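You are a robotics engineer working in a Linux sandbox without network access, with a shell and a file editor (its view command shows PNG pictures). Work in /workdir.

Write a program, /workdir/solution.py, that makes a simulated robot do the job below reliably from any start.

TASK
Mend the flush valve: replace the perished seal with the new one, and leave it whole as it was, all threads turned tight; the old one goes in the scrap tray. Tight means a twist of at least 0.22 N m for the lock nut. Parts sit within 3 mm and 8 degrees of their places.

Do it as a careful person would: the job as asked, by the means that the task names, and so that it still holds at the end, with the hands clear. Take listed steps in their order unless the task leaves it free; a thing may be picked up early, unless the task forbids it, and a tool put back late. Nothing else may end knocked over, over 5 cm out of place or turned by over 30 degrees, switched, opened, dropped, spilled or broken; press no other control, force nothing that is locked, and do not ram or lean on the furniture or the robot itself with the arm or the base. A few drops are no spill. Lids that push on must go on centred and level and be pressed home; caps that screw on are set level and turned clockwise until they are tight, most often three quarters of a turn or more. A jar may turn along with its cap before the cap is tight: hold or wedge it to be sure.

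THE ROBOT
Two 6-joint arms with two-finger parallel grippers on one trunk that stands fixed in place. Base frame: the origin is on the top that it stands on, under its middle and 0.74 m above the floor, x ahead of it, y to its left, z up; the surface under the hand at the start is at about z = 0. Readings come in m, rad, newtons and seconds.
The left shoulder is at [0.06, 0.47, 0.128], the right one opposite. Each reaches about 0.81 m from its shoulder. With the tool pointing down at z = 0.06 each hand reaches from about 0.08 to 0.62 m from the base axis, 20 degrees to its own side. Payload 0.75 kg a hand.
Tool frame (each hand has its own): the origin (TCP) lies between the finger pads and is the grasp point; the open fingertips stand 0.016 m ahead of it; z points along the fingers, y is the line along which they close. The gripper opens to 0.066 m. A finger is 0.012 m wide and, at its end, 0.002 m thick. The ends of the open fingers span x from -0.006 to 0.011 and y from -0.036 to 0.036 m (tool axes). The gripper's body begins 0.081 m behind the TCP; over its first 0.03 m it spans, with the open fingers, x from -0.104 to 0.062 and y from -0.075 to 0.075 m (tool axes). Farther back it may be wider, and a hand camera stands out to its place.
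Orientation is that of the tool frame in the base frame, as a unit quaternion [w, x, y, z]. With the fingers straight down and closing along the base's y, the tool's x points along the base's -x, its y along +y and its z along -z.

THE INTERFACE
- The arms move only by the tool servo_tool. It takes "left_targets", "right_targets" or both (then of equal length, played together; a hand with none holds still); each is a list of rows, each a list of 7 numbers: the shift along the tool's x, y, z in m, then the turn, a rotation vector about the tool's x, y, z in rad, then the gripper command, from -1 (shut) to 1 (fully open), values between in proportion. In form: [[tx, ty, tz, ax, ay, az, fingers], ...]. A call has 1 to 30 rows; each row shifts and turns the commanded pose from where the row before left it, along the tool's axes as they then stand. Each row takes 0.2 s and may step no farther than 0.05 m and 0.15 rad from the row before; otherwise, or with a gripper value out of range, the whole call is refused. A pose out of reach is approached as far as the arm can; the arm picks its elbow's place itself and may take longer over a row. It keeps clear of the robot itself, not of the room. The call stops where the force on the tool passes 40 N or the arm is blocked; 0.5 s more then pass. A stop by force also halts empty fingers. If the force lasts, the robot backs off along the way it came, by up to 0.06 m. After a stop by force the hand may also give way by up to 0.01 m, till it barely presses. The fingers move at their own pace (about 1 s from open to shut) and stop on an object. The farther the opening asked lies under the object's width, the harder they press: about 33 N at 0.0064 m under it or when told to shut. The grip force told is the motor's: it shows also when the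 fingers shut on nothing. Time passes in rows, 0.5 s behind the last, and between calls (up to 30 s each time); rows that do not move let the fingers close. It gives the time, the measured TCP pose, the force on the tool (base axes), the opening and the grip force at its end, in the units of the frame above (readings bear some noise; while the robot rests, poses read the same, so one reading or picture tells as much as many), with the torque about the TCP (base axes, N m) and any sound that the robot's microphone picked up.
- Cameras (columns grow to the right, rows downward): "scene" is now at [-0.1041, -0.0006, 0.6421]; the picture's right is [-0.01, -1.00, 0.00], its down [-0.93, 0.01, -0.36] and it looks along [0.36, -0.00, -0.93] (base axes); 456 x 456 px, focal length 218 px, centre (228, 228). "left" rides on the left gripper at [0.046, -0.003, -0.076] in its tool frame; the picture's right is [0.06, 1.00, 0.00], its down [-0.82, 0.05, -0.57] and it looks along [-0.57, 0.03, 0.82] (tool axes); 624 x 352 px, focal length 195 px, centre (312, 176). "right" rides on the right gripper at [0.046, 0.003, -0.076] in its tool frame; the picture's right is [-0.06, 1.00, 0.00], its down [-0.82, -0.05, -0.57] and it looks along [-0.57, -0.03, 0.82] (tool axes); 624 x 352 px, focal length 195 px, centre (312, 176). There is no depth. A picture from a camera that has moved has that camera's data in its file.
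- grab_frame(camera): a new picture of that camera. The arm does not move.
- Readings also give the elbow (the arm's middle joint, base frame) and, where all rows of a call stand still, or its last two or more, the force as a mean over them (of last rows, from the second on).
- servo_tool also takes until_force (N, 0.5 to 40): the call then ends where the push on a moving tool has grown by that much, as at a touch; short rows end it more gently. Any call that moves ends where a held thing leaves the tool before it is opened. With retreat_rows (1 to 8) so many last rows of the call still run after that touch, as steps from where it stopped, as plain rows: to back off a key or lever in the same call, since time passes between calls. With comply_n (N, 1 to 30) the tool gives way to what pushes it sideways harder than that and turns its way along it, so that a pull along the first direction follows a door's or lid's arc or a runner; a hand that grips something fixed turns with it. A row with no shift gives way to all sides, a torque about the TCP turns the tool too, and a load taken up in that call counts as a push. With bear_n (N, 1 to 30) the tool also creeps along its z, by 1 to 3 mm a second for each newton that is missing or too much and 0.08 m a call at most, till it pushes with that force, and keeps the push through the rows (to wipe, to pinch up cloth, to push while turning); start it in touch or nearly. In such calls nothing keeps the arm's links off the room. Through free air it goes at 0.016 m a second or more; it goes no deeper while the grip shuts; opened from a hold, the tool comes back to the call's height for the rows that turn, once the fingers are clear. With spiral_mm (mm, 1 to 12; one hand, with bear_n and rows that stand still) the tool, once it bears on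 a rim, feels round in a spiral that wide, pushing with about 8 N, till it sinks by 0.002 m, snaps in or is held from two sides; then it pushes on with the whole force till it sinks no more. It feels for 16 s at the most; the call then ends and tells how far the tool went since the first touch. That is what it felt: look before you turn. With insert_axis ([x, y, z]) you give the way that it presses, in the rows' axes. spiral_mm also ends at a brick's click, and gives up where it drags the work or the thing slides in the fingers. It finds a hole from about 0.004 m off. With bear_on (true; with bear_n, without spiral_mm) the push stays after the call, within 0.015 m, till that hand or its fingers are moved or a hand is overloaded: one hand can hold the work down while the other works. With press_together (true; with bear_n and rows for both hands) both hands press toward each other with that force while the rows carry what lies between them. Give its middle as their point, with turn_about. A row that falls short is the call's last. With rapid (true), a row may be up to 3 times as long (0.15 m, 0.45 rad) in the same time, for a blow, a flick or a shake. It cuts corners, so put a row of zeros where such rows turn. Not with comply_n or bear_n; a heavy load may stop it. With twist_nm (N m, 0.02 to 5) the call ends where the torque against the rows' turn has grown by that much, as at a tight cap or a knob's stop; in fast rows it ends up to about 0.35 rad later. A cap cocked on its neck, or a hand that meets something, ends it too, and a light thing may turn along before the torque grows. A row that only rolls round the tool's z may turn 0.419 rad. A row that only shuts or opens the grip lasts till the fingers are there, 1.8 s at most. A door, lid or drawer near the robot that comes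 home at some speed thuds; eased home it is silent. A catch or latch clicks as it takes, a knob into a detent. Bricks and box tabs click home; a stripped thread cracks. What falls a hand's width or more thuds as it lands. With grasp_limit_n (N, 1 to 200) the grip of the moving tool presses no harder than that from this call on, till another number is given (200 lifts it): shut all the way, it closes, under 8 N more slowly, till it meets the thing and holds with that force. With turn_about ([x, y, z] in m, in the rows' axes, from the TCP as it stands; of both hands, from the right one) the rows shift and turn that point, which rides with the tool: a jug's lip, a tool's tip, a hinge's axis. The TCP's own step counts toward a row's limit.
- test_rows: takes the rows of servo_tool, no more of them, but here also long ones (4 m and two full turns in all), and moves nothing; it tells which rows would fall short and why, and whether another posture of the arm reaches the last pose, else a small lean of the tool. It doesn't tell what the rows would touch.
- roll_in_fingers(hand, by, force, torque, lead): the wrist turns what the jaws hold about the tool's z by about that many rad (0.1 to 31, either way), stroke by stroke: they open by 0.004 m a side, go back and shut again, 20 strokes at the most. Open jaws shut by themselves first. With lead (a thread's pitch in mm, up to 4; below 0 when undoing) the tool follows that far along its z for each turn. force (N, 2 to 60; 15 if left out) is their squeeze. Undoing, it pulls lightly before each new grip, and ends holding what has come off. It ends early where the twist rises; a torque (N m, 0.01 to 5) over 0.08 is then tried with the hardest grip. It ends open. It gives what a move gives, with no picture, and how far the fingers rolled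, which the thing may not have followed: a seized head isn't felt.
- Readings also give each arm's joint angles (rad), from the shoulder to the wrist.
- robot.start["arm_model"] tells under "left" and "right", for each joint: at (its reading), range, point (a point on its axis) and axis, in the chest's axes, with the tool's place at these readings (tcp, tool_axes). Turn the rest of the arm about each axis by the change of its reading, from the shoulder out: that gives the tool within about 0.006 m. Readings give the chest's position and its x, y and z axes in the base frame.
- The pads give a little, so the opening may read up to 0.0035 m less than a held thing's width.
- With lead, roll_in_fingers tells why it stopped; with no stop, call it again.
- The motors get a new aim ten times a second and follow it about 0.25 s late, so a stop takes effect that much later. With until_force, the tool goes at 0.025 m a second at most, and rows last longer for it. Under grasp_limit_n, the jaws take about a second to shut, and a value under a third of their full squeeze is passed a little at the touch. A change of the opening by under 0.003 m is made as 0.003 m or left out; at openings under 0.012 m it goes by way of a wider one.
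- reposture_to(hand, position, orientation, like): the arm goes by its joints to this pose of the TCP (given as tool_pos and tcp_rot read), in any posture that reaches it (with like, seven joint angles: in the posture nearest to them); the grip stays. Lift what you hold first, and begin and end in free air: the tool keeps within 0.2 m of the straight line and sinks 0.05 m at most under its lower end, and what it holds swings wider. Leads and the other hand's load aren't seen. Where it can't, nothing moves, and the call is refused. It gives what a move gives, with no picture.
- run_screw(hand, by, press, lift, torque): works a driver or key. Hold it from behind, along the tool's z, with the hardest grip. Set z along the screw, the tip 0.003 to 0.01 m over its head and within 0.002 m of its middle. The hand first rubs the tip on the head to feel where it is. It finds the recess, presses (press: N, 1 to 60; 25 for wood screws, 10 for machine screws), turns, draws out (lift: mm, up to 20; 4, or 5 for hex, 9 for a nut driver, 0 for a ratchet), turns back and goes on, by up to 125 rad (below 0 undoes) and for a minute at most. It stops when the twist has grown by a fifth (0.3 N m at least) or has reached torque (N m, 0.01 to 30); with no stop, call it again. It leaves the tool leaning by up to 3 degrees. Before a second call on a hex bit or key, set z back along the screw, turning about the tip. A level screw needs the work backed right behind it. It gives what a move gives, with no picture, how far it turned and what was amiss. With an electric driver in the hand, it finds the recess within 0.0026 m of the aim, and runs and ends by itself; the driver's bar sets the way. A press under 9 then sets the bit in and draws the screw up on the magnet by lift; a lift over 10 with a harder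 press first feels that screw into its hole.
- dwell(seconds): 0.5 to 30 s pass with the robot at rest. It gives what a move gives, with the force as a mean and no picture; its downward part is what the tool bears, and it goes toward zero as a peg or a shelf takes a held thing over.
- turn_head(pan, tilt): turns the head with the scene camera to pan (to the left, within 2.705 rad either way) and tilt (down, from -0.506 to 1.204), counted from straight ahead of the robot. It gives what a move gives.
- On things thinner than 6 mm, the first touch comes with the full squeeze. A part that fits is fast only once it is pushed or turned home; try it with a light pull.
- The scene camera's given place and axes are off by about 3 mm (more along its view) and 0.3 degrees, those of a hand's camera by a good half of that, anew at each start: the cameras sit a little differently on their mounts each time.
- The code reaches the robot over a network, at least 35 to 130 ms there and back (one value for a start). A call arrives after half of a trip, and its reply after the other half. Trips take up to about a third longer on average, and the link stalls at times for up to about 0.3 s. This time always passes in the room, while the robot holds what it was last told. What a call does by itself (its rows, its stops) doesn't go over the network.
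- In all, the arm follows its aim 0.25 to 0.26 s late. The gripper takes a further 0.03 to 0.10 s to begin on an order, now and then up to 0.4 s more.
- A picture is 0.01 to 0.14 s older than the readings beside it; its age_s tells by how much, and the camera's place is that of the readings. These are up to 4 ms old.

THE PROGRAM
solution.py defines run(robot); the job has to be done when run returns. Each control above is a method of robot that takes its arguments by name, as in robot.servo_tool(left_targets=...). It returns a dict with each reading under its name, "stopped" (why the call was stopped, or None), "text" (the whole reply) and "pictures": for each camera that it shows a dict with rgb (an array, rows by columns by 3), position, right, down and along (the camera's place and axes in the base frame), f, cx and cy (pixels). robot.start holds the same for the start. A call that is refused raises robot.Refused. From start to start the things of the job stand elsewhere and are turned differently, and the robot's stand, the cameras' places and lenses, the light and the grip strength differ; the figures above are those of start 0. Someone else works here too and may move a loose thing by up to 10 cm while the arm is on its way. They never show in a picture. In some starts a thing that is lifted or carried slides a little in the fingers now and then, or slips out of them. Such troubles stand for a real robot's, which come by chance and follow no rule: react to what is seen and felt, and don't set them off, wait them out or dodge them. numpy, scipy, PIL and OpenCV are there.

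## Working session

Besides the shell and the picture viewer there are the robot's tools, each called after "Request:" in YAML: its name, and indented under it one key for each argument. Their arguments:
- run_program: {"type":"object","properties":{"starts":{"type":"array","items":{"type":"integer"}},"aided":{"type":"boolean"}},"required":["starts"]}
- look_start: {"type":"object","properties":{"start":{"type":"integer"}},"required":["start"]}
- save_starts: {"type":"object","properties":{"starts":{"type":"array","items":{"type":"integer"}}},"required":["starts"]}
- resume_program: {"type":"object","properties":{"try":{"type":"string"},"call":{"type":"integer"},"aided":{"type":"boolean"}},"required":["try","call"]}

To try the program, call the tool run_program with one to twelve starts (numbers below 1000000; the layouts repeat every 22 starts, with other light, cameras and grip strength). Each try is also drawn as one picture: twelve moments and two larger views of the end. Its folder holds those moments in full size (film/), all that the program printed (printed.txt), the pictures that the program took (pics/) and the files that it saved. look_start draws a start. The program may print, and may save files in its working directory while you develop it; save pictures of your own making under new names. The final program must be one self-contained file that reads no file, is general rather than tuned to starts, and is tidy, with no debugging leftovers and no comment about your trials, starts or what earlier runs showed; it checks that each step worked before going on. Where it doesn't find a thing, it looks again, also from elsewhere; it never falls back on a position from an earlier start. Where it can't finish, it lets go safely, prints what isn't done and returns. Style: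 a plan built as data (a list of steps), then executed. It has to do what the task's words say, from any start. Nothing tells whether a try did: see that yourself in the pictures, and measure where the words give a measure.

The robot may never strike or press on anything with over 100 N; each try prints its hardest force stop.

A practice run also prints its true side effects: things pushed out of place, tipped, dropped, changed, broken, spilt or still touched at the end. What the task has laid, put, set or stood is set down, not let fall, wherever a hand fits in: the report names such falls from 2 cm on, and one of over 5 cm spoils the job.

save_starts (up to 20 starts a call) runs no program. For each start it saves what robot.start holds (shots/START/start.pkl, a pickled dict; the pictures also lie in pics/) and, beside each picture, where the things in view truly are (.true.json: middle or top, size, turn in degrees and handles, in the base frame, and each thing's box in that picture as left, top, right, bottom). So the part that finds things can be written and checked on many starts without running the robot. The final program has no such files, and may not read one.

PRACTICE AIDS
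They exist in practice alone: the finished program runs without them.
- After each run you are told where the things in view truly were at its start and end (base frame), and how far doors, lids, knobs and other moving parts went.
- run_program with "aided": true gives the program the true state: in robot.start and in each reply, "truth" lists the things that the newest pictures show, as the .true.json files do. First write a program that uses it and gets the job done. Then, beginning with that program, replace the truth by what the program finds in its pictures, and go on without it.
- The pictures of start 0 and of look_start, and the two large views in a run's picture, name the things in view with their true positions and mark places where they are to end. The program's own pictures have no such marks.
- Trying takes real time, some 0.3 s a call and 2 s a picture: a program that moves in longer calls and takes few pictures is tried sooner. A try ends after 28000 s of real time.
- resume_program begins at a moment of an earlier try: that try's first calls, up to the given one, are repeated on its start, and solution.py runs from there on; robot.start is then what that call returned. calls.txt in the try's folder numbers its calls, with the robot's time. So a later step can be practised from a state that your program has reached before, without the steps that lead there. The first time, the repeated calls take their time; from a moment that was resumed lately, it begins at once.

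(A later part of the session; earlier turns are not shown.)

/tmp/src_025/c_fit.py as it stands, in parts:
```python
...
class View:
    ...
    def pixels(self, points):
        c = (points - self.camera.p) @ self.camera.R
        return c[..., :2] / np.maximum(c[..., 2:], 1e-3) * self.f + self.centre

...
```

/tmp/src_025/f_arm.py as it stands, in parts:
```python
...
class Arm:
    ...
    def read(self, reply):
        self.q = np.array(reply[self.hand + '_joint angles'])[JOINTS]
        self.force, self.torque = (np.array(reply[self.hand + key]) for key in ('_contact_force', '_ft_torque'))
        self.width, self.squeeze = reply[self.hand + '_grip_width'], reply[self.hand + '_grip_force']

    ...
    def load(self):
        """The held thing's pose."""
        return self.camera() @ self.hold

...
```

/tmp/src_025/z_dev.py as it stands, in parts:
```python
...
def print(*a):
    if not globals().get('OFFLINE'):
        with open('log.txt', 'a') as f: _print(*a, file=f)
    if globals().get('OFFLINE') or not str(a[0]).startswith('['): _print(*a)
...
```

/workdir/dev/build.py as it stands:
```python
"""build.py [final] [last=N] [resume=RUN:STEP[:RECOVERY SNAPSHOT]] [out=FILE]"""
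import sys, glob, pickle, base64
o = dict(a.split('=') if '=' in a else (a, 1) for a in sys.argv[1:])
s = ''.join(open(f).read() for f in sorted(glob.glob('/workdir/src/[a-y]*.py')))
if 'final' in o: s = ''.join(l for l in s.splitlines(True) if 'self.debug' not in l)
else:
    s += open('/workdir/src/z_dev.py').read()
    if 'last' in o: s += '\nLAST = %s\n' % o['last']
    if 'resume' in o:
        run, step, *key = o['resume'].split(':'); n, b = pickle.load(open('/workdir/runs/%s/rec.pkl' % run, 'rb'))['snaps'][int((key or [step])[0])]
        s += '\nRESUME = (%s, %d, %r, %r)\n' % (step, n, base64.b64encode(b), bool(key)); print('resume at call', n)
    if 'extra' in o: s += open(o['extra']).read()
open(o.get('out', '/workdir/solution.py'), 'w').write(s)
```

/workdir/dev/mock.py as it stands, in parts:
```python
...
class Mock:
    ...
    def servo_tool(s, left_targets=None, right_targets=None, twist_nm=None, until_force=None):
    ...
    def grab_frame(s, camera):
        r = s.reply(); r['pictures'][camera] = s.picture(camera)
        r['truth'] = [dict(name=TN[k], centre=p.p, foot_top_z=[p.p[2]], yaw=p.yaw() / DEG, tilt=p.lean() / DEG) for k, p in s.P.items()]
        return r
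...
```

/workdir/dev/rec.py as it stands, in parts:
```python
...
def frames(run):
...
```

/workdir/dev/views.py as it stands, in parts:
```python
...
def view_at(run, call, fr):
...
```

View /workdir/runs/025_start546/film.png

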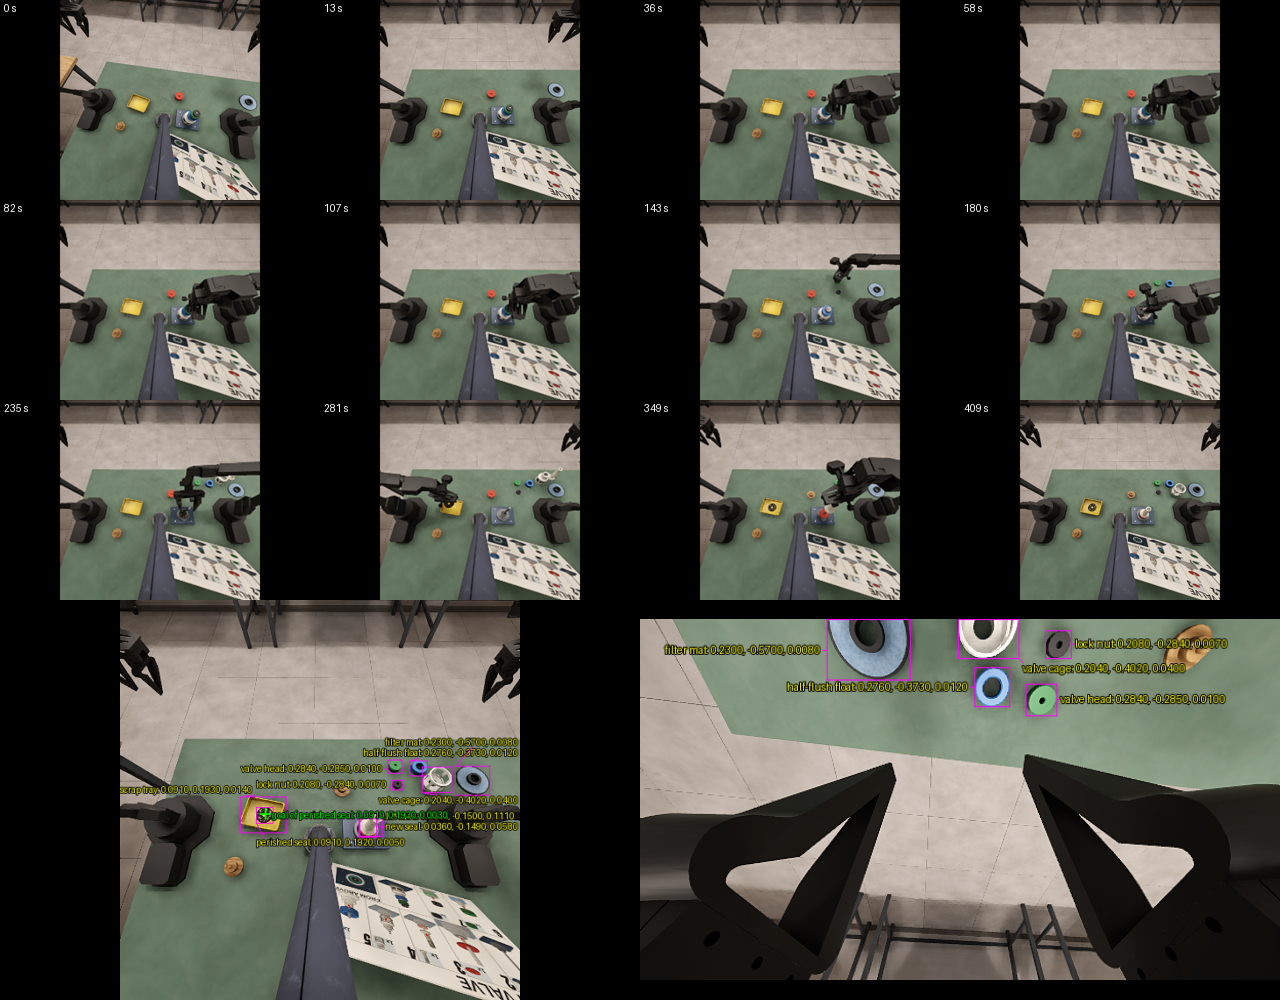

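```bash
cd /workdir && sed -n 278,286p runs/025_start546/calls.txt | cut -c1-220; python3 - <<'E'
import pickle
d=pickle.load(open('/workdir/runs/025_start546/rec.pkl','rb'))
for i in (279,280,281):
    print(d['log'][i][2]['text'][:900]); print('--')
E
awk '/STEP 10 /,/STEP 11/' runs/024_start445/log.txt | cut -c1-170 | head -50
cat > solution.py <<'E'
def run(robot):
    def show(r):
        for t in r.get('truth') or []:
            if t['name'] == 'valve cage': print(round(r.get('time_s', -1), 2), t['centre'], t['tilt'], t['foot_top_z'])
    show(robot.start)
    for k in range(6):
        show(robot.grab_frame(camera='right'))
        show(robot.grab_frame(camera='scene'))
    r = robot.dwell(seconds=2)
    show(robot.grab_frame(camera='scene'))
E
```

```text
278 371.3 s servo_tool
279 372.9 s servo_tool
280 375.1 s servo_tool
281 376.2 s servo_tool
282 377.0 s servo_tool
283 377.8 s servo_tool
284 382.8 s servo_tool
285 382.8 s grab_frame
286 388.2 s servo_tool
time_s: 375.1
left_tool_pos: [0.3102, 0.4124, 0.3235]
left_tcp_rot: [0.033, 0.099, 0.994, -0.02]
left_contact_force: [-0.1, 0.4, 0.4]
left_ft_torque: [-0.03, -0.02, 0.04]
left_grip_width: 0.0659
left_grip_force: 0.1
left_joint angles: [0.201, -0.337, 0.0, 1.597, 0.033, 1.812, 0.01]
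left_elbow: [0.018, 0.4789, 0.431]
right_tool_pos: [0.3121, -0.4647, 0.1137]
right_tcp_rot: [-0.005, 0.004, 1.0, 0.001]
right_contact_force: [1.0, 0.8, 0.3]
right_ft_torque: [-0.01, 0.09, -0.03]
right_grip_width: 0.0382
right_grip_force: 0.0
right_joint angles: [0.019, -0.264, 0.0, 2.244, 0.002, 1.173, 0.026]
right_elbow: [0.0391, -0.47, 0.4331]
right joints allow a turn about the tool's z of: [2.967, -2.967]
chest position: [-0.0001, -0.0001, 0.1279]
chest axes: [[1.0, 0.0, 0.0], [0.0, 1.0, 0.0], [0.0, 0.0, 1.0]]
head pan, tilt: [0.002, 1.201]
stopped in row 4 (right hand): the held thing left the tool; the c
--
time_s: 376.2
left_tool_pos: [0.3102, 0.4124, 0.3235]
left_tcp_rot: [0.033, 0.099, 0.994, -0.02]
left_contact_force: [0.2, -0.3, 0.2]
left_mean force: [-0.46, -0.08, -0.1]
left_ft_torque: [0.01, 0.0, 0.0]
left_grip_width: 0.0659
left_grip_force: 0.0
left_joint angles: [0.201, -0.337, 0.0, 1.597, 0.033, 1.812, 0.01]
left_elbow: [0.018, 0.4789, 0.431]
right_tool_pos: [0.3122, -0.4647, 0.1137]
right_tcp_rot: [-0.005, 0.004, 1.0, 0.001]
right_contact_force: [0.6, -1.1, 0.8]
right_mean force: [1.03, 0.03, 0.34]
right_ft_torque: [0.01, 0.08, -0.02]
right_grip_width: 0.0659
right_grip_force: 0.1
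right_joint angles: [0.019, -0.264, 0.0, 2.244, 0.002, 1.171, 0.026]
right_elbow: [0.0391, -0.47, 0.4331]
right joints allow a turn about the tool's z of: [2.967, -2.967]
chest position: [-0.0001, -0.0001, 0.1279]
chest axes: [[1.0, 0.0, 0.0], [0.0, 1.0, 0.0], [0.0, 0.0, 1.0]]
head pan, tilt: [0.002, 1.
--
time_s: 377.0
left_tool_pos: [0.3102, 0.4125, 0.3235]
left_tcp_rot: [0.033, 0.099, 0.994, -0.02]
left_contact_force: [0.4, 0.0, -0.5]
left_ft_torque: [0.0, 0.02, 0.05]
left_grip_width: 0.0659
left_grip_force: 0.1
left_joint angles: [0.201, -0.337, 0.0, 1.597, 0.033, 1.812, 0.01]
left_elbow: [0.018, 0.4789, 0.431]
right_tool_pos: [0.3113, -0.4646, 0.1265]
right_tcp_rot: [-0.008, 0.004, 1.0, 0.001]
right_contact_force: [-0.4, 2.0, -4.6]
right_ft_torque: [0.04, -0.05, -0.08]
right_grip_width: 0.0659
right_grip_force: 0.2
right_joint angles: [0.019, -0.281, 0.0, 2.215, 0.002, 1.225, 0.028]
right_elbow: [0.0339, -0.4699, 0.4328]
right joints allow a turn about the tool's z of: [2.967, -2.967]
chest position: [-0.0001, -0.0001, 0.1279]
chest axes: [[1.0, 0.0, 0.0], [0.0, 1.0, 0.0], [0.0, 0.0, 1.0]]
head pan, tilt: [0.002, 1.201]
--
[243 -1s] STEP 10 put on the tube real 1269 offsets [ 11.4   4.1   1.4 -24.8  26.7  15.1]
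[244 360s]   move [ 348.1 -558.9  133.9] miss [4.3 2.9 0.4] F [-4.5  2.5 -0.9] 
[245 -1s]   sight tube True ov0.92 sh0.79 su1 n161 moved [-0.   0.4 -0.4] [ 348.1 -558.6   -0.1] y-37 t0.1 
[246 362s]   move [ 348.1 -558.8  113.9] miss [-1.3  2.5  0.7] F [ 1.2 -2.1  3.3] 
[247 -1s]   sight tube True ov0.91 sh0.67 su1 n160 moved [-0.1  0.1 -0.2] [ 348.1 -558.6   -0.2] y-37 t0.1 
[248 363s]   move [ 348.1 -558.8   88.8] miss [-1.  -0.1 -0.7] F [-0.3  0.3  2.9] 
[249 -1s]   sight tube True ov0.92 sh0.69 su3 n160 moved [ 0.1 -0.3  0.5] [ 348.1 -558.7   -0.1] y-37 t0.1 
[252 365s]   settle 3 calls [-1.   0.2 -1.2] -> [ 0.3  1.1 -1.4] lean [ 7.3 -3.5 -4.9]
[253 367s]   take tube tilt 0 w 0.0255 gf 27.5 F [ 0.1 -0.4 -0.4] T [  1. -11.   5.]
[254 368s] EASED right 0.0265 0.0
[254 368s]   move [ 347.7 -558.3  117.5] miss [-2.2  0.8 -0.4] F [ 0.8  0.4 -3.5] foot 29.5
[255 -1s]   wide
[255 -1s]   load tube ov0.88 sh0.69 su10 n151 grip [  0.8  -0.5 120. ] [-0.3  0.4] [ 344.7 -557.    -3. ] y-37 t0.3 
[256 372s] STOPPED stopped in row 1 (right hand): the held thing left the tool; the commanded pose is now the measured one
While trying to put on the tube: the tube slipped out of the fingers.
[256 372s] RECOVER tube snapshot 100
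[258 374s]   move [ 344.7 -556.6  130. ] miss [-0.4  0.1 -1.2] F [ 1.2  0.2 -3.8] 
[260 381s]   move [  29.3 -149.5  232.3] miss [ 1.7 -0.7 -6.4] F [ 1.3 -6.1 -3.3] 
[261 -1s]   sight stand True ov0.95 sh0.64 su5 n543 moved [-0.2  0.1 -1.3] [  30.3 -149.9   -0.8] y-0 t0.3 
[261 -1s]   search_rod tube None 
[262 388s]   move [ 344.3 -556.5  240. ] miss [ 0.3 -0.3  2.5] F [-4.6  2.3 -3.1] 
[263 -1s]   search tube True [ 346.7 -556.3    0. ] y-0 t0.0 m2.41 ov0.99 sh0.80 li0.91 n160 
[264 392s]   move [ 346.7 -556.3  170. ] miss [-1.1  1.5  0.3] F [ 0.  -0.3  2.8] 
[265 -1s]   search tube True [ 346.9 -557.1    0. ] y-0 t0.0 m2.40 ov0.99 sh0.83 li0.88 n160 
[266 397s]   move [ 346.9 -557.1  134. ] miss [ 1.8 -0.6  0.1] F [0.5 1.1 2.3] 
[267 -1s]   sight tube True ov0.89 sh0.76 su0 n160 moved [-0.2  0.2 -0.1] [ 346.7 -557.    -0. ] y-0 t0.0 
[268 398s]   move [ 346.7 -557.   114. ] miss [ 0.1 -0.7  0.7] F [-0.1 -0.8  3.7] 
[269 -1s]   sight tube True ov0.90 sh0.70 su2 n161 moved [-0.2  0.1 -0.3] [ 346.6 -556.9   -0. ] y-0 t0.1 
[270 399s]   move [ 346.7 -557.    89. ] miss [0.4 1.7 0.3] F [0.8 0.2 1.7] 
[271 -1s]   sight tube True ov0.91 sh0.68 su2 n162 moved [ 0.1 -0.   0.4] [ 346.7 -556.9   -0. ] y-1 t0.0 
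[272 400s]   settle 1 calls [ 0.3  1.7 -0.1] -> [ 0.3  0.4 -0.9] lean [-1.  -0.3 -2.4]
[273 402s]   take tube tilt 0 w 0.0252 gf 27.4 F [0.1 0.  0. ] T [-1.  3.  2.]
[274 403s]   move [ 347.3 -556.7  118.4] miss [-0.3 -0.3  0.8] F [ 0.  -1.1 -4.6] foot 30.8
[275 -1s]   load tube ov0.96 sh0.78 su0 n131 grip [ 0.5  0.3 88.5] [-0.2 -0.1] [ 346.7 -556.8   30.7] y-1 t0.1 
[276 410s]   move [  72.5 -162.2  297.7] miss [-1.4 -0.  -5.5] F [ 0.8 -5.1 -4.4] foot 203.8
[277 -1s]   load tube ov0.97 sh0.70 su0 n131 grip [ 0.4  0.3 88.6] [-0.2 -0.1] [  72.8 -163.5  203.6] y0 t1.5 
[277 -1s]   sight stand True ov0.98 sh0.78 su2 n357 moved [ 0.3 -0.3 -0.6] [  30.4 -149.8   -0.8] y-0 t0.3 
[278 412s]   move [  29.4 -149.5  297.7] miss [ 0.7  1.9 -1.6] F [ 0.9 -4.5 -5.7] foot 207.5
[279 413s]   move [  28.9 -148.9  280.7] miss [-0.8 -1.4  0.5] F [0.3 6.6 3.2] foot 192.7
[280 -1s]   load tube ov0.94 sh0.70 su0 n129 grip [ 0.7  0.3 87.9] [-0.1 -0.1] [  28.3 -150.8  193.4] y-0 t0.6 
[281 414s]   move [  29.9 -149.7  279. ] miss [0.3 0.1 0. ] F [-0.8  6.9  1.8] foot 191.2
[281 414s]   settle 1 calls [-1.2 -1.4  2.2] -> [-0.2  0.4  0. ] lean [ 3.7  6.2 -6.4]
[282 415s]   move* [  30.5 -150.1  267.5] miss [-0.  -0.   0.1] F [-0.5  6.3  2.9] foot 179.7
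[283 416s]   move [  30.7 -150.   259. ] miss [-0.2 -0.7 -0.9] F [-0.6  6.8  2. ] foot 170.3
[284 -1s]   load tube ov0.92 sh0.71 su0 n129 grip [ 0.6  0.3 87.9] [-0.1 -0.1] [  29.4 -150.2  170.3] y-0 t0.5 
[286 418s]   settle 2 calls [-0.2 -0.7  0.1] -> [-0.  -0.2 -0.1] lean [ 6.1 13.4 -6.4]
[287 419s]   move* [  31.2 -150.3  246.5] miss [-0.2  1.  -0.6] F [-1.1  6.5  2.7] foot 158.0
[288 422s]   move* [  31.4 -150.6  210.1] miss [-0.2 -0.4  0.2] F [-0.8  5.1  0.9] foot 122.4
[289 424s]   move* [  31.6 -150.9  174.4] miss [-0.3  1.2 -0.1] F [-3.9 -1.   3.5] foot 86.4
[290 426s]   move* [  32.2 -150.6  145.8] miss [-1.1  0.   2. ] F [-4.2  3.  10.9] foot 60.0
```

Request:
resume_program:
  try: "025_start546"
  call: 280
  aided: true

```text
start 546: the program ran to its end; ended at 378 s after 14 calls; force stops 0; side effects: none; picture: runs/026_start546/film.png
truly, at the start (base frame, m): new seal middle [0.189, -0.081, 0.026], turned 91.0 degrees; valve cage middle [0.035, -0.15, 0.074], turned 90.0 degrees; half-flush float middle [0.035, -0.15, 0.126], turned 90.0 degrees; valve head middle [0.035, -0.15, 0.163], turned 90.0 degrees; lock nut middle [0.035, -0.15, 0.18], turned 90.0 degrees; scrap tray top [0.091, 0.19, 0.003], turned 78.0 degrees; filter mat middle [0.23, -0.57, 0.008], turned 93.0 degrees; seal peg middle [0.189, -0.081, 0.018], turned 91.0 degrees
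truly, at the end (base frame, m): new seal middle [0.036, -0.149, 0.058], turned 113.0 degrees; lift tube middle [0.036, -0.15, 0.111], turned 91.0 degrees; valve cage middle [0.204, -0.402, 0.04], turned 126.0 degrees; half-flush float middle [0.276, -0.373, 0.012], turned 111.0 degrees; valve head middle [0.284, -0.285, 0.01], turned 111.0 degrees; lock nut middle [0.208, -0.284, 0.007], turned 68.0 degrees; perished seal middle [0.091, 0.192, 0.005], turned 111.0 degrees; scrap tray top [0.091, 0.193, 0.003], turned 79.0 degrees; filter mat middle [0.23, -0.57, 0.008], turned 93.0 degrees; seal peg middle [0.189, -0.081, 0.018], turned 91.0 degrees; flush valve stand middle [0.035, -0.15, 0.094], turned 90.0 degrees; scrap tray middle [0.091, 0.193, 0.014], turned 79.0 degrees
375.1 [0.204, -0.402, 0.04] 180 [0.0, 0.08]
-1 [0.204, -0.402, 0.04] 180 [0.0, 0.08]
-1 [0.204, -0.402, 0.04] 180 [0.0, 0.08]
-1 [0.204, -0.402, 0.04] 180 [0.0, 0.08]
-1 [0.204, -0.402, 0.04] 180 [0.0, 0.08]
-1 [0.204, -0.402, 0.04] 180 [0.0, 0.08]
-1 [0.204, -0.402, 0.04] 180 [0.0, 0.08]
-1 [0.204, -0.402, 0.04] 180 [0.0, 0.08]
-1 [0.204, -0.402, 0.04] 180 [0.0, 0.08]
-1 [0.204, -0.402, 0.04] 180 [0.0, 0.08]
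-1 [0.204, -0.402, 0.04] 180 [0.0, 0.08]
-1 [0.204, -0.402, 0.04] 180 [0.0, 0.08]
-1 [0.204, -0.402, 0.04] 180 [0.0, 0.08]
-1 [0.204, -0.402, 0.04] 180 [0.0, 0.08]
```

```bash
cd /workdir && python3 - <<'E'
import pickle,numpy as np
np.set_printoptions(precision=4,suppress=True,linewidth=200)
d=pickle.load(open('/workdir/runs/025_start546/rec.pkl','rb'))
for i in (277,278,279):
    print(d['log'][i][0], {k:np.array(v) for k,v in d['log'][i][1].items()})
print(d['log'][279][2]['text'][880:])
rows=d['log'][279][1]['right_targets']
open('/workdir/solution.py','w').write('''
ROWS=%r
def run(robot):
    def show(r):
        for t in r.get('truth') or []:
            if t['name'] == 'valve cage': print('   ', t['centre'], t['tilt'], t['foot_top_z'])
    show(robot.grab_frame(camera='right'))
    for row in ROWS:
        r = robot.servo_tool(right_targets=[row])
        print(r['time_s'], r['right_tool_pos'], r['right_grip_width'], r['right_grip_force'], r['stopped'])
        show(robot.grab_frame(camera='right'))
    r = robot.dwell(seconds=2)
    show(robot.grab_frame(camera='scene'))
'''%rows)
E
```

```text
servo_tool {'right_targets': array([[-0.0017,  0.    ,  0.0005, -0.0002, -0.01  , -0.0001,  1.    ]])}
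servo_tool {'right_targets': array([[0.    , 0.    , 0.    , 0.    , 0.    , 0.    , 0.1515]])}
servo_tool {'right_targets': array([[-0.0021,  0.0006, -0.012 , -0.0038, -0.0131,  0.0022,  0.1515],
       [ 0.0002, -0.0001, -0.0075,  0.0001,  0.0002,  0.0001,  0.1515],
       [ 0.0002, -0.0001, -0.0075,  0.0001,  0.0002,  0.0001,  0.1515],
       [ 0.0002, -0.0001, -0.0075,  0.0001,  0.0002,  0.0001,  0.1515]])}
left the tool; the commanded pose is now the measured one
```

Request:
resume_program:
  try: "025_start546"
  call: 279
  aided: true

```text
start 546: the program ran to its end; ended at 380 s after 11 calls; force stops 0; side effects: none; picture: runs/027_start546/film.png
truly, at the start (base frame, m): new seal middle [0.189, -0.081, 0.026], turned 91.0 degrees; valve cage middle [0.035, -0.15, 0.074], turned 90.0 degrees; half-flush float middle [0.035, -0.15, 0.126], turned 90.0 degrees; valve head middle [0.035, -0.15, 0.163], turned 90.0 degrees; lock nut middle [0.035, -0.15, 0.18], turned 90.0 degrees; scrap tray top [0.091, 0.19, 0.003], turned 78.0 degrees; filter mat middle [0.23, -0.57, 0.008], turned 93.0 degrees; seal peg middle [0.189, -0.081, 0.018], turned 91.0 degrees
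truly, at the end (base frame, m): new seal middle [0.036, -0.149, 0.058], turned 113.0 degrees; lift tube middle [0.036, -0.15, 0.111], turned 91.0 degrees; valve cage middle [0.311, -0.452, 0.04], turned 142.0 degrees; half-flush float middle [0.276, -0.373, 0.012], turned 111.0 degrees; valve head middle [0.284, -0.285, 0.01], turned 111.0 degrees; lock nut middle [0.208, -0.284, 0.007], turned 68.0 degrees; perished seal middle [0.091, 0.192, 0.005], turned 111.0 degrees; scrap tray top [0.091, 0.193, 0.003], turned 79.0 degrees; filter mat middle [0.23, -0.57, 0.008], turned 93.0 degrees; seal peg middle [0.189, -0.081, 0.018], turned 91.0 degrees; flush valve stand middle [0.035, -0.15, 0.094], turned 90.0 degrees; scrap tray middle [0.091, 0.193, 0.014], turned 79.0 degrees
    [0.312, -0.466, 0.04] 0 [0.0, 0.08]
374.0 [0.3112, -0.4647, 0.0913] 0.0457 32.4 None
    [0.31, -0.465, 0.048] 0 [0.008, 0.089]
375.0 [0.3115, -0.4647, 0.0974] 0.0457 32.7 None
    [0.311, -0.465, 0.054] 0 [0.014, 0.095]
375.8 [0.3117, -0.4646, 0.1045] 0.0468 0.1 None
    [0.309, -0.465, 0.043] 3 [0.001, 0.085]
377.0 [0.312, -0.4647, 0.1082] 0.0389 0.0 stopped in row 1 (right hand): the held thing left the tool; the commanded pose is now the measured one
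    [0.311, -0.452, 0.04] 0 [0.0, 0.08]
    [0.311, -0.452, 0.04] 0 [0.0, 0.08]
```

```bash
cd /workdir && python3 dev/build.py && cat dev/drop.py dev/drop2.py dev/snap.py && python3 - <<'E'
import sys; sys.argv=['x']
exec(open('/workdir/dev/views.py').read())
F=frames('025_start546')
a=cv2.imread(F[291]['file']); b=cv2.imread(F[276]['file']); c=cv2.imread(F[289]['file'])
job,arm,v=view_at('025_start546',291,F[291])
u=v.pixels(np.array([.204,-.402,.08])).astype(int); print(u)
A=cv2.resize(a[max(u[1]-110,0):u[1]+110,u[0]-130:u[0]+130],None,fx=3,fy=3,interpolation=cv2.INTER_CUBIC)
B=cv2.resize(cv2.imread(F[272]['file'])[20:240,182:442],None,fx=3,fy=3,interpolation=cv2.INTER_CUBIC)
h=min(len(A),len(B)); cv2.imwrite('/tmp/show.png',np.hstack([A[:h],B[:h]]))
E
```

```text
# dev only: lets chosen parts fall on their way, to practise the recovery
_send = Arm.send
DROPS = None
def send(arm, rows, **options):
    global DROPS, RNG
    if DROPS is None:
        RNG = np.random.default_rng(int(abs(REC.start['pictures']['scene']['rgb'][::9, ::9].astype(int).sum())))
        DROPS = list(WANTED) if not callable(WANTED) else WANTED(RNG)
        say('DROPS', DROPS)
    step = max(k for k in SNAPS if k < 100)
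    caller = [sys._getframe(k).f_code.co_name for k in range(1, 7)]
    if arm.held and 'travel' in caller and len(rows) > 6 and (step, arm.held) in DROPS:
        DROPS.remove((step, arm.held))
        k = int(RNG.integers(2, min(len(rows), 28) - 2))
        name = arm.held
        rows = [list(r) for r in rows[:k + 2]]
        for r in rows[k:]: r[6] = OPEN
        arm.opening = OPEN
        _send(arm, rows); arm.held = None
        say('DROPPED', name, 'from', arm.tool().p * 1e3)
        arm.start_afresh()
        raise Trouble('the %s was dropped for practice' % name)
    return _send(arm, rows, **options)
Arm.send = send


# dev only: lets parts fall at a random row of their carrying, to practise the recovery
_send, _take = Arm.send, Arm.take
D = {}
def take(arm, name, *a, **k):
    if D.get('rec') is not REC: D.clear(); D.update(rec=REC, rng=np.random.default_rng(int(REC.start['pictures']['scene']['rgb'][::9, ::9].astype(int).sum()) + SEED), done=set())
    _take(arm, name, *a, **k)
    step = max(k for k in SNAPS if k < 100); key = step, arm.hand; rng = D['rng']
    if key not in D['done']:
        D['done'].add(key); D[key] = [None]
        if rng.random() < CHANCE(step): D[key] = [int(ROW(rng))]
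    D['left'] = D[key]
def send(arm, rows, **options):
    left = D.get('left', [None]); callers = [sys._getframe(k).f_code.co_name for k in range(1, 8)]
    if arm.held and left[0] is not None and {'lift', 'travel', 'thread_on'} & set(callers):
        if left[0] < len(rows):
            k, left[0], name = left[0], None, arm.held
            rows = [list(r) for r in rows[:k + 1]]; rows[-1][6] = OPEN
            arm.opening = OPEN; arm.held = None
            _send(arm, rows); arm.lost[name] = arm.tool().p
            say('DROPPED', name, 'from', arm.tool().p * 1e3, callers[2:5])
            arm.start_afresh()
            raise Trouble('the %s was dropped for practice' % name)
        left[0] -= len(rows)
    return _send(arm, rows, **options)
Arm.send, Arm.take = send, take
_run2 = run
def run(robot): SNAPS.clear(); _run2(robot)
SEED = 0
CHANCE = lambda step: 0.9
ROW = lambda rng: rng.integers(1, 5)
import pickle,glob,zlib,sys,traceback
for f in sorted(glob.glob('/workdir/src/[a-h]*.py')): exec(compile(open(f).read(),f,'exec'))
np.set_printoptions(precision=3,suppress=True,linewidth=200)
def thaw(o):
    if isinstance(o, tuple) and len(o) == 3 and isinstance(o[0], str) and o[0] == 'OBJ':
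        x = object.__new__(globals()[o[1]]); x.__dict__.update({k: thaw(v) for k, v in o[2].items()}); return x
    if isinstance(o, dict): return {k: thaw(v) for k, v in o.items()}
    if isinstance(o, np.ndarray) and o.dtype == np.float16: return o.astype(np.float32)
    return o
def snap(run,key):
    job=thaw(pickle.loads(zlib.decompress(pickle.load(open('/workdir/runs/%s/rec.pkl'%run,'rb'))['snaps'][key][1]))); job.arms=job.right,job.left
    for a in job.arms: a.belief=job.bench.belief
    return job
[308 117]
```

View /tmp/show.png

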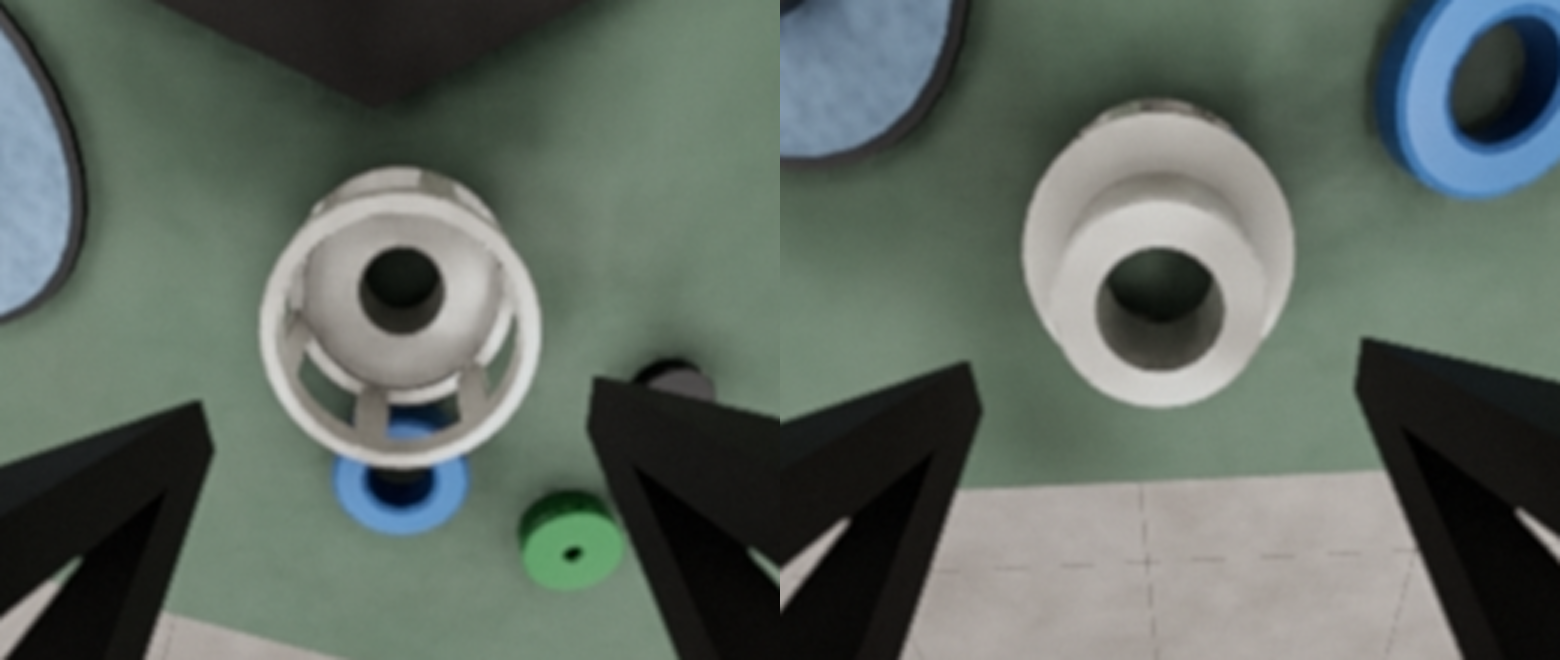

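```bash
cd /workdir && grep -E "search (cage|tube) True.* t(8|9|1[0-9])[0-9]\.|take (cage|tube) tilt -?[1-9]" runs/*/log.txt | cut -c1-190 | awk -F: '{c[$1]++; if (c[$1]<=5) print}' | head -70
```

```text
runs/015_start0/log.txt:[207 -1s]   search cage True [ 182.6 -233.6   42.4] y169 t106.0 T(222 -240 -25 y93 t109)
runs/015_start0/log.txt:[252 -1s]   search tube True [ 216.1 -386.9   16.9] y-6 t88.8 T(213 -423 -20 y-157 t98)
runs/015_start0/log.txt:[254 -1s]   search tube True [ 213.1 -374.6   25.2] y0 t94.5 T(213 -423 -20 y-157 t98)
runs/015_start12/log.txt:[210 -1s]   search cage True [-12.  625.3  16.7] y65 t80.6 T(302 -241 -23 y7 t110)
runs/015_start12/log.txt:[223 -1s]   search cage True [ 516.6 -640.4   45.1] y16 t99.7 T(302 -241 -23 y7 t110)
runs/015_start12/log.txt:[232 -1s]   search cage True [ 289.  -241.1   34. ] y-25 t101.6 T(302 -241 -23 y7 t110)
runs/015_start12/log.txt:[244 -1s]   search cage True [-12.3 618.6  18.7] y66 t80.8 T(302 -241 -23 y7 t110)
runs/015_start12/log.txt:[257 -1s]   search cage True [ 516.2 -646.3   45.2] y15 t99.0 T(302 -241 -23 y7 t110)
runs/015_start16/log.txt:[315 -1s]   search cage True [  37.9 -322.3   43.3] y49 t104.9 T(15 -294 -23 y73 t110)
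runs/015_start16/log.txt:[319 -1s]   search cage True [  37.1 -318.9   53.9] y76 t111.4 T(15 -294 -23 y73 t110)
runs/015_start16/log.txt:[331 -1s]   search cage True [  37.9 -322.2   43.5] y49 t105.1 T(15 -294 -23 y73 t110)
runs/015_start16/log.txt:[335 -1s]   search cage True [  37.  -318.9   54.1] y54 t111.1 T(15 -294 -23 y73 t110)
runs/015_start16/log.txt:[371 -1s]   search tube True [ 176.8 -178.8   23. ] y176 t94.5 T(230 -181 -14 y89 t98)
runs/015_start3/log.txt:[263 -1s]   search tube True [ 137.1 -271.    28. ] y-3 t99.8 T(85 -150 61 y90 t0)
runs/015_start3/log.txt:[265 -1s]   search tube True [449.4 481.8  31.6] y-154 t92.0 T(85 -150 61 y90 t0)
runs/015_start5/log.txt:[201 -1s]   search cage True [ 137.7 -356.9   34.3] y91 t102.4 T(166 -361 -12 y-115 t110)
runs/015_start5/log.txt:[203 -1s]   search cage True [ 132.4 -346.6   34.6] y81 t100.0 T(166 -361 -12 y-115 t110)
runs/015_start5/log.txt:[215 -1s]   search cage True [ 137.9 -356.9   34.5] y91 t102.7 T(166 -361 -12 y-115 t110)
runs/015_start5/log.txt:[217 -1s]   search cage True [ 134.9 -342.    34.2] y78 t100.4 T(166 -361 -12 y-115 t110)
runs/015_start5/log.txt:[252 -1s]   search tube True [ 120.3 -346.4   31. ] y163 t100.5 T(67 -331 -25 y-98 t98)
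runs/015_start8/log.txt:[207 -1s]   search cage True [ 88.9 350.1  46.1] y-37 t95.4 T(21 -305 0 y-71 t180)
runs/015_start8/log.txt:[233 -1s]   search tube True [ 192.  -260.3   26. ] y-82 t96.8 T(238 -242 -24 y-58 t98)
runs/015_start8/log.txt:[235 -1s]   search tube True [ 195.1 -256.1   30.4] y-168 t95.3 T(238 -242 -24 y-58 t98)
runs/015_start8/log.txt:[243 364s]   take tube tilt -50 w 0.0258 gf 29.6 F [-3.8 -2.9 -0.5] T [ -4. -11.  -3.]
runs/015_start8/log.txt:[258 -1s]   search tube True [ 221.3 -151.5   19.2] y151 t94.2 T(263 -167 -19 y80 t98)
runs/016_start0/log.txt:[241 -1s]   search cage True [ 253.6 -372.7   79.6] y0 t179.3 T(254 -373 0 y-113 t180)
runs/016_start0/log.txt:[243 -1s]   search cage True [ 257.2 -372.    79.2] y-0 t179.9 T(254 -373 0 y-113 t180)
runs/016_start0/log.txt:[267 -1s]   search tube True [ 186.7 -419.6   20.9] y54 t94.6 T(146 -386 -25 y-121 t98)
runs/016_start0/log.txt:[269 -1s]   search tube True [ 186.9 -416.5   23.4] y61 t95.6 T(146 -386 -25 y-121 t98)
runs/016_start12/log.txt:[230 -1s]   search cage True [  9.8 636.4  57.9] y49 t120.9 T(377 -239 -19 y161 t109)
runs/016_start12/log.txt:[237 -1s]   search cage True [144.4 -59.4  63.2] y-179 t106.1 T(377 -239 -19 y161 t109)
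runs/016_start12/log.txt:[241 -1s]   search cage True [142.7 -29.5  42.4] y-1 t97.2 T(377 -239 -19 y161 t109)
runs/016_start12/log.txt:[269 -1s]   search tube True [170.5 -57.4  45. ] y108 t101.0 T(230 -254 -25 y-118 t98)
runs/016_start12/log.txt:[271 -1s]   search tube True [ 175.2 -128.9   26.5] y-3 t96.9 T(230 -254 -25 y-118 t98)
runs/016_start16/log.txt:[218 -1s]   search cage True [ 200.8 -274.1   41.3] y87 t100.8 T(199 -272 -15 y71 t88)
runs/016_start16/log.txt:[220 -1s]   search cage True [ 156.9 -256.1   39.6] y76 t92.3 T(199 -272 -15 y71 t88)
runs/016_start16/log.txt:[228 322s]   take cage tilt 25 w 0.0458 gf 26.2 F [0.8 0.2 1. ] T [ 1.  5. -2.]
runs/016_start16/log.txt:[258 -1s]   search tube True [ 131.8 -279.6   28.4] y32 t99.7 T(35 -151 81 y90 t0)
runs/016_start16/log.txt:[260 -1s]   search tube True [ 130.5 -277.2   26.5] y29 t94.7 T(35 -151 81 y90 t0)
runs/016_start3/log.txt:[305 -1s]   search tube True [ 267.1 -128.7   24.8] y36 t94.7 T(295 -171 -24 y24 t98)
runs/016_start3/log.txt:[307 -1s]   search tube True [ 269.6 -135.    25.8] y37 t95.8 T(295 -171 -24 y24 t98)
runs/016_start3/log.txt:[314 462s]   take tube tilt 42 w 0.0257 gf 29.3 F [-1.2 -1.   2.3] T [-20. -12.  -3.]
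runs/016_start5/log.txt:[244 -1s]   search cage True [ 156.3 -282.9   42.8] y17 t103.2 T(162 -317 -22 y-125 t110)
runs/016_start5/log.txt:[246 -1s]   search cage True [ 149.6 -285.9   54. ] y30 t111.8 T(162 -317 -22 y-125 t110)
runs/016_start5/log.txt:[292 -1s]   search tube True [ 117.4 -227.4   26.4] y174 t97.6 T(58 -215 -5 y83 t90)
runs/016_start5/log.txt:[294 -1s]   search tube True [ 112.  -227.8   42.6] y164 t103.2 T(58 -215 -5 y83 t90)
runs/016_start8/log.txt:[241 -1s]   search cage True [  25.4 -318.8   45.9] y93 t104.6 T(66 -330 -23 y-146 t110)
runs/016_start8/log.txt:[243 -1s]   search cage True [  35.3 -314.4   52.9] y101 t111.6 T(66 -330 -23 y-146 t110)
runs/016_start8/log.txt:[309 -1s]   search tube True [ 132.2 -212.5   25.6] y178 t96.3 T(185 -212 -19 y56 t98)
runs/016_start8/log.txt:[311 -1s]   search tube True [ 138.  -208.5   30.1] y180 t95.6 T(185 -212 -19 y56 t98)
runs/016_start8/log.txt:[318 412s]   take tube tilt -50 w 0.0259 gf 30.0 F [-0.9  1.   1.6] T [ -5.  -3. -11.]
runs/021_start12/log.txt:[331 -1s]   search tube True [ 426.7 -222.    42.9] y-80 t107.2 m1.99 ov0.94 sh0.58 li0.87 n97 T(393 -250 -18 y-108 t110)
runs/021_start12/log.txt:[340 462s]   take tube tilt -90 w 0.026 gf 30.1 F [ 1.3 -1.7  3.4] T [-32.  50.  13.]
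runs/021_start14/log.txt:[322 -1s]   search cage True [ 468.5 -528.    60. ] y-138 t123.7 m1.60 ov0.81 sh0.57 li0.63 n108 T(1090 167 -740 y103 t180)
runs/021_start14/log.txt:[360 -1s]   search cage True [ 468.4 -524.8   60.6] y-139 t125.1 m1.60 ov0.84 sh0.59 li0.62 n110 T(1090 167 -740 y103 t180)
runs/021_start14/log.txt:[398 -1s]   search cage True [ 468.5 -527.1   60.1] y-138 t123.6 m1.60 ov0.81 sh0.56 li0.63 n108 T(1090 167 -740 y103 t180)
runs/021_start14/log.txt:[436 -1s]   search cage True [ 467.2 -511.2   62.2] y179 t125.9 m1.58 ov0.72 sh0.55 li0.63 n120 T(1090 167 -740 y103 t180)
runs/021_start14/log.txt:[474 -1s]   search cage True [ 469.1 -529.5   59.2] y-139 t123.7 m1.59 ov0.82 sh0.57 li0.62 n108 T(1090 167 -740 y103 t180)
runs/021_start16/log.txt:[324 -1s]   search cage True [ 325.1 -585.8   50.3] y74 t106.6 m1.97 ov0.92 sh0.60 li0.71 n178 T(300 -560 -2 y-85 t171)
runs/021_start16/log.txt:[326 -1s]   search cage True [ 298.7 -556.    79.7] y1 t178.0 m1.68 ov0.73 sh0.36 li0.70 n103 T(300 -560 -2 y-85 t171)
runs/021_start16/log.txt:[332 -1s]   search cage True [ 348.6 -580.    46.9] y86 t108.7 m1.61 ov0.74 sh0.36 li0.61 n111 T(320 -563 -25 y-105 t109)
runs/021_start16/log.txt:[335 -1s]   search cage True [ 322.6 -608.2   50.2] y52 t110.0 m1.91 ov0.79 sh0.50 li0.81 n109 T(300 -584 -13 y-35 t110)
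runs/021_start16/log.txt:[350 -1s]   search cage True [ 312.8 -618.7   48.3] y48 t109.7 m2.07 ov0.95 sh0.64 li0.75 n177 T(292 -590 -20 y-6 t110)
runs/021_start2/log.txt:[304 -1s]   search tube True [ 229.7 -350.2   29.8] y-3 t99.5 m2.21 ov0.92 sh0.76 li0.96 n73 T(222 -402 -13 y-4 t98)
runs/021_start2/log.txt:[306 -1s]   search tube True [ 231.  -349.3   28.4] y-4 t95.5 m2.24 ov0.92 sh0.78 li0.94 n111 T(222 -402 -13 y-4 t98)
runs/021_start2/log.txt:[313 447s]   take tube tilt -130 w 0.0259 gf 28.4 F [2.1 1.  4.2] T [  4.   3. -11.]
runs/021_start2/log.txt:[333 468s]   take tube tilt -50 w 0.0259 gf 29.4 F [ 6.5 -1.9  3.1] T [ 2. 15.  2.]
runs/021_start20/log.txt:[324 -1s]   search tube True [ 194.6 -254.6   30.5] y-25 t100.8 m2.24 ov0.94 sh0.85 li0.93 n86 T(176 -298 -24 y-12 t98)
runs/021_start20/log.txt:[326 -1s]   search tube True [ 199.2 -249.7   28.1] y-23 t94.5 m2.26 ov0.89 sh0.84 li0.93 n147 T(176 -298 -24 y-12 t98)
runs/025_start546/log.txt:[289 -1s]   search cage True [ 201.3 -400.7   79.2] y-0 t179.8 m2.24 ov0.99 sh0.92 li0.80 n132 
```

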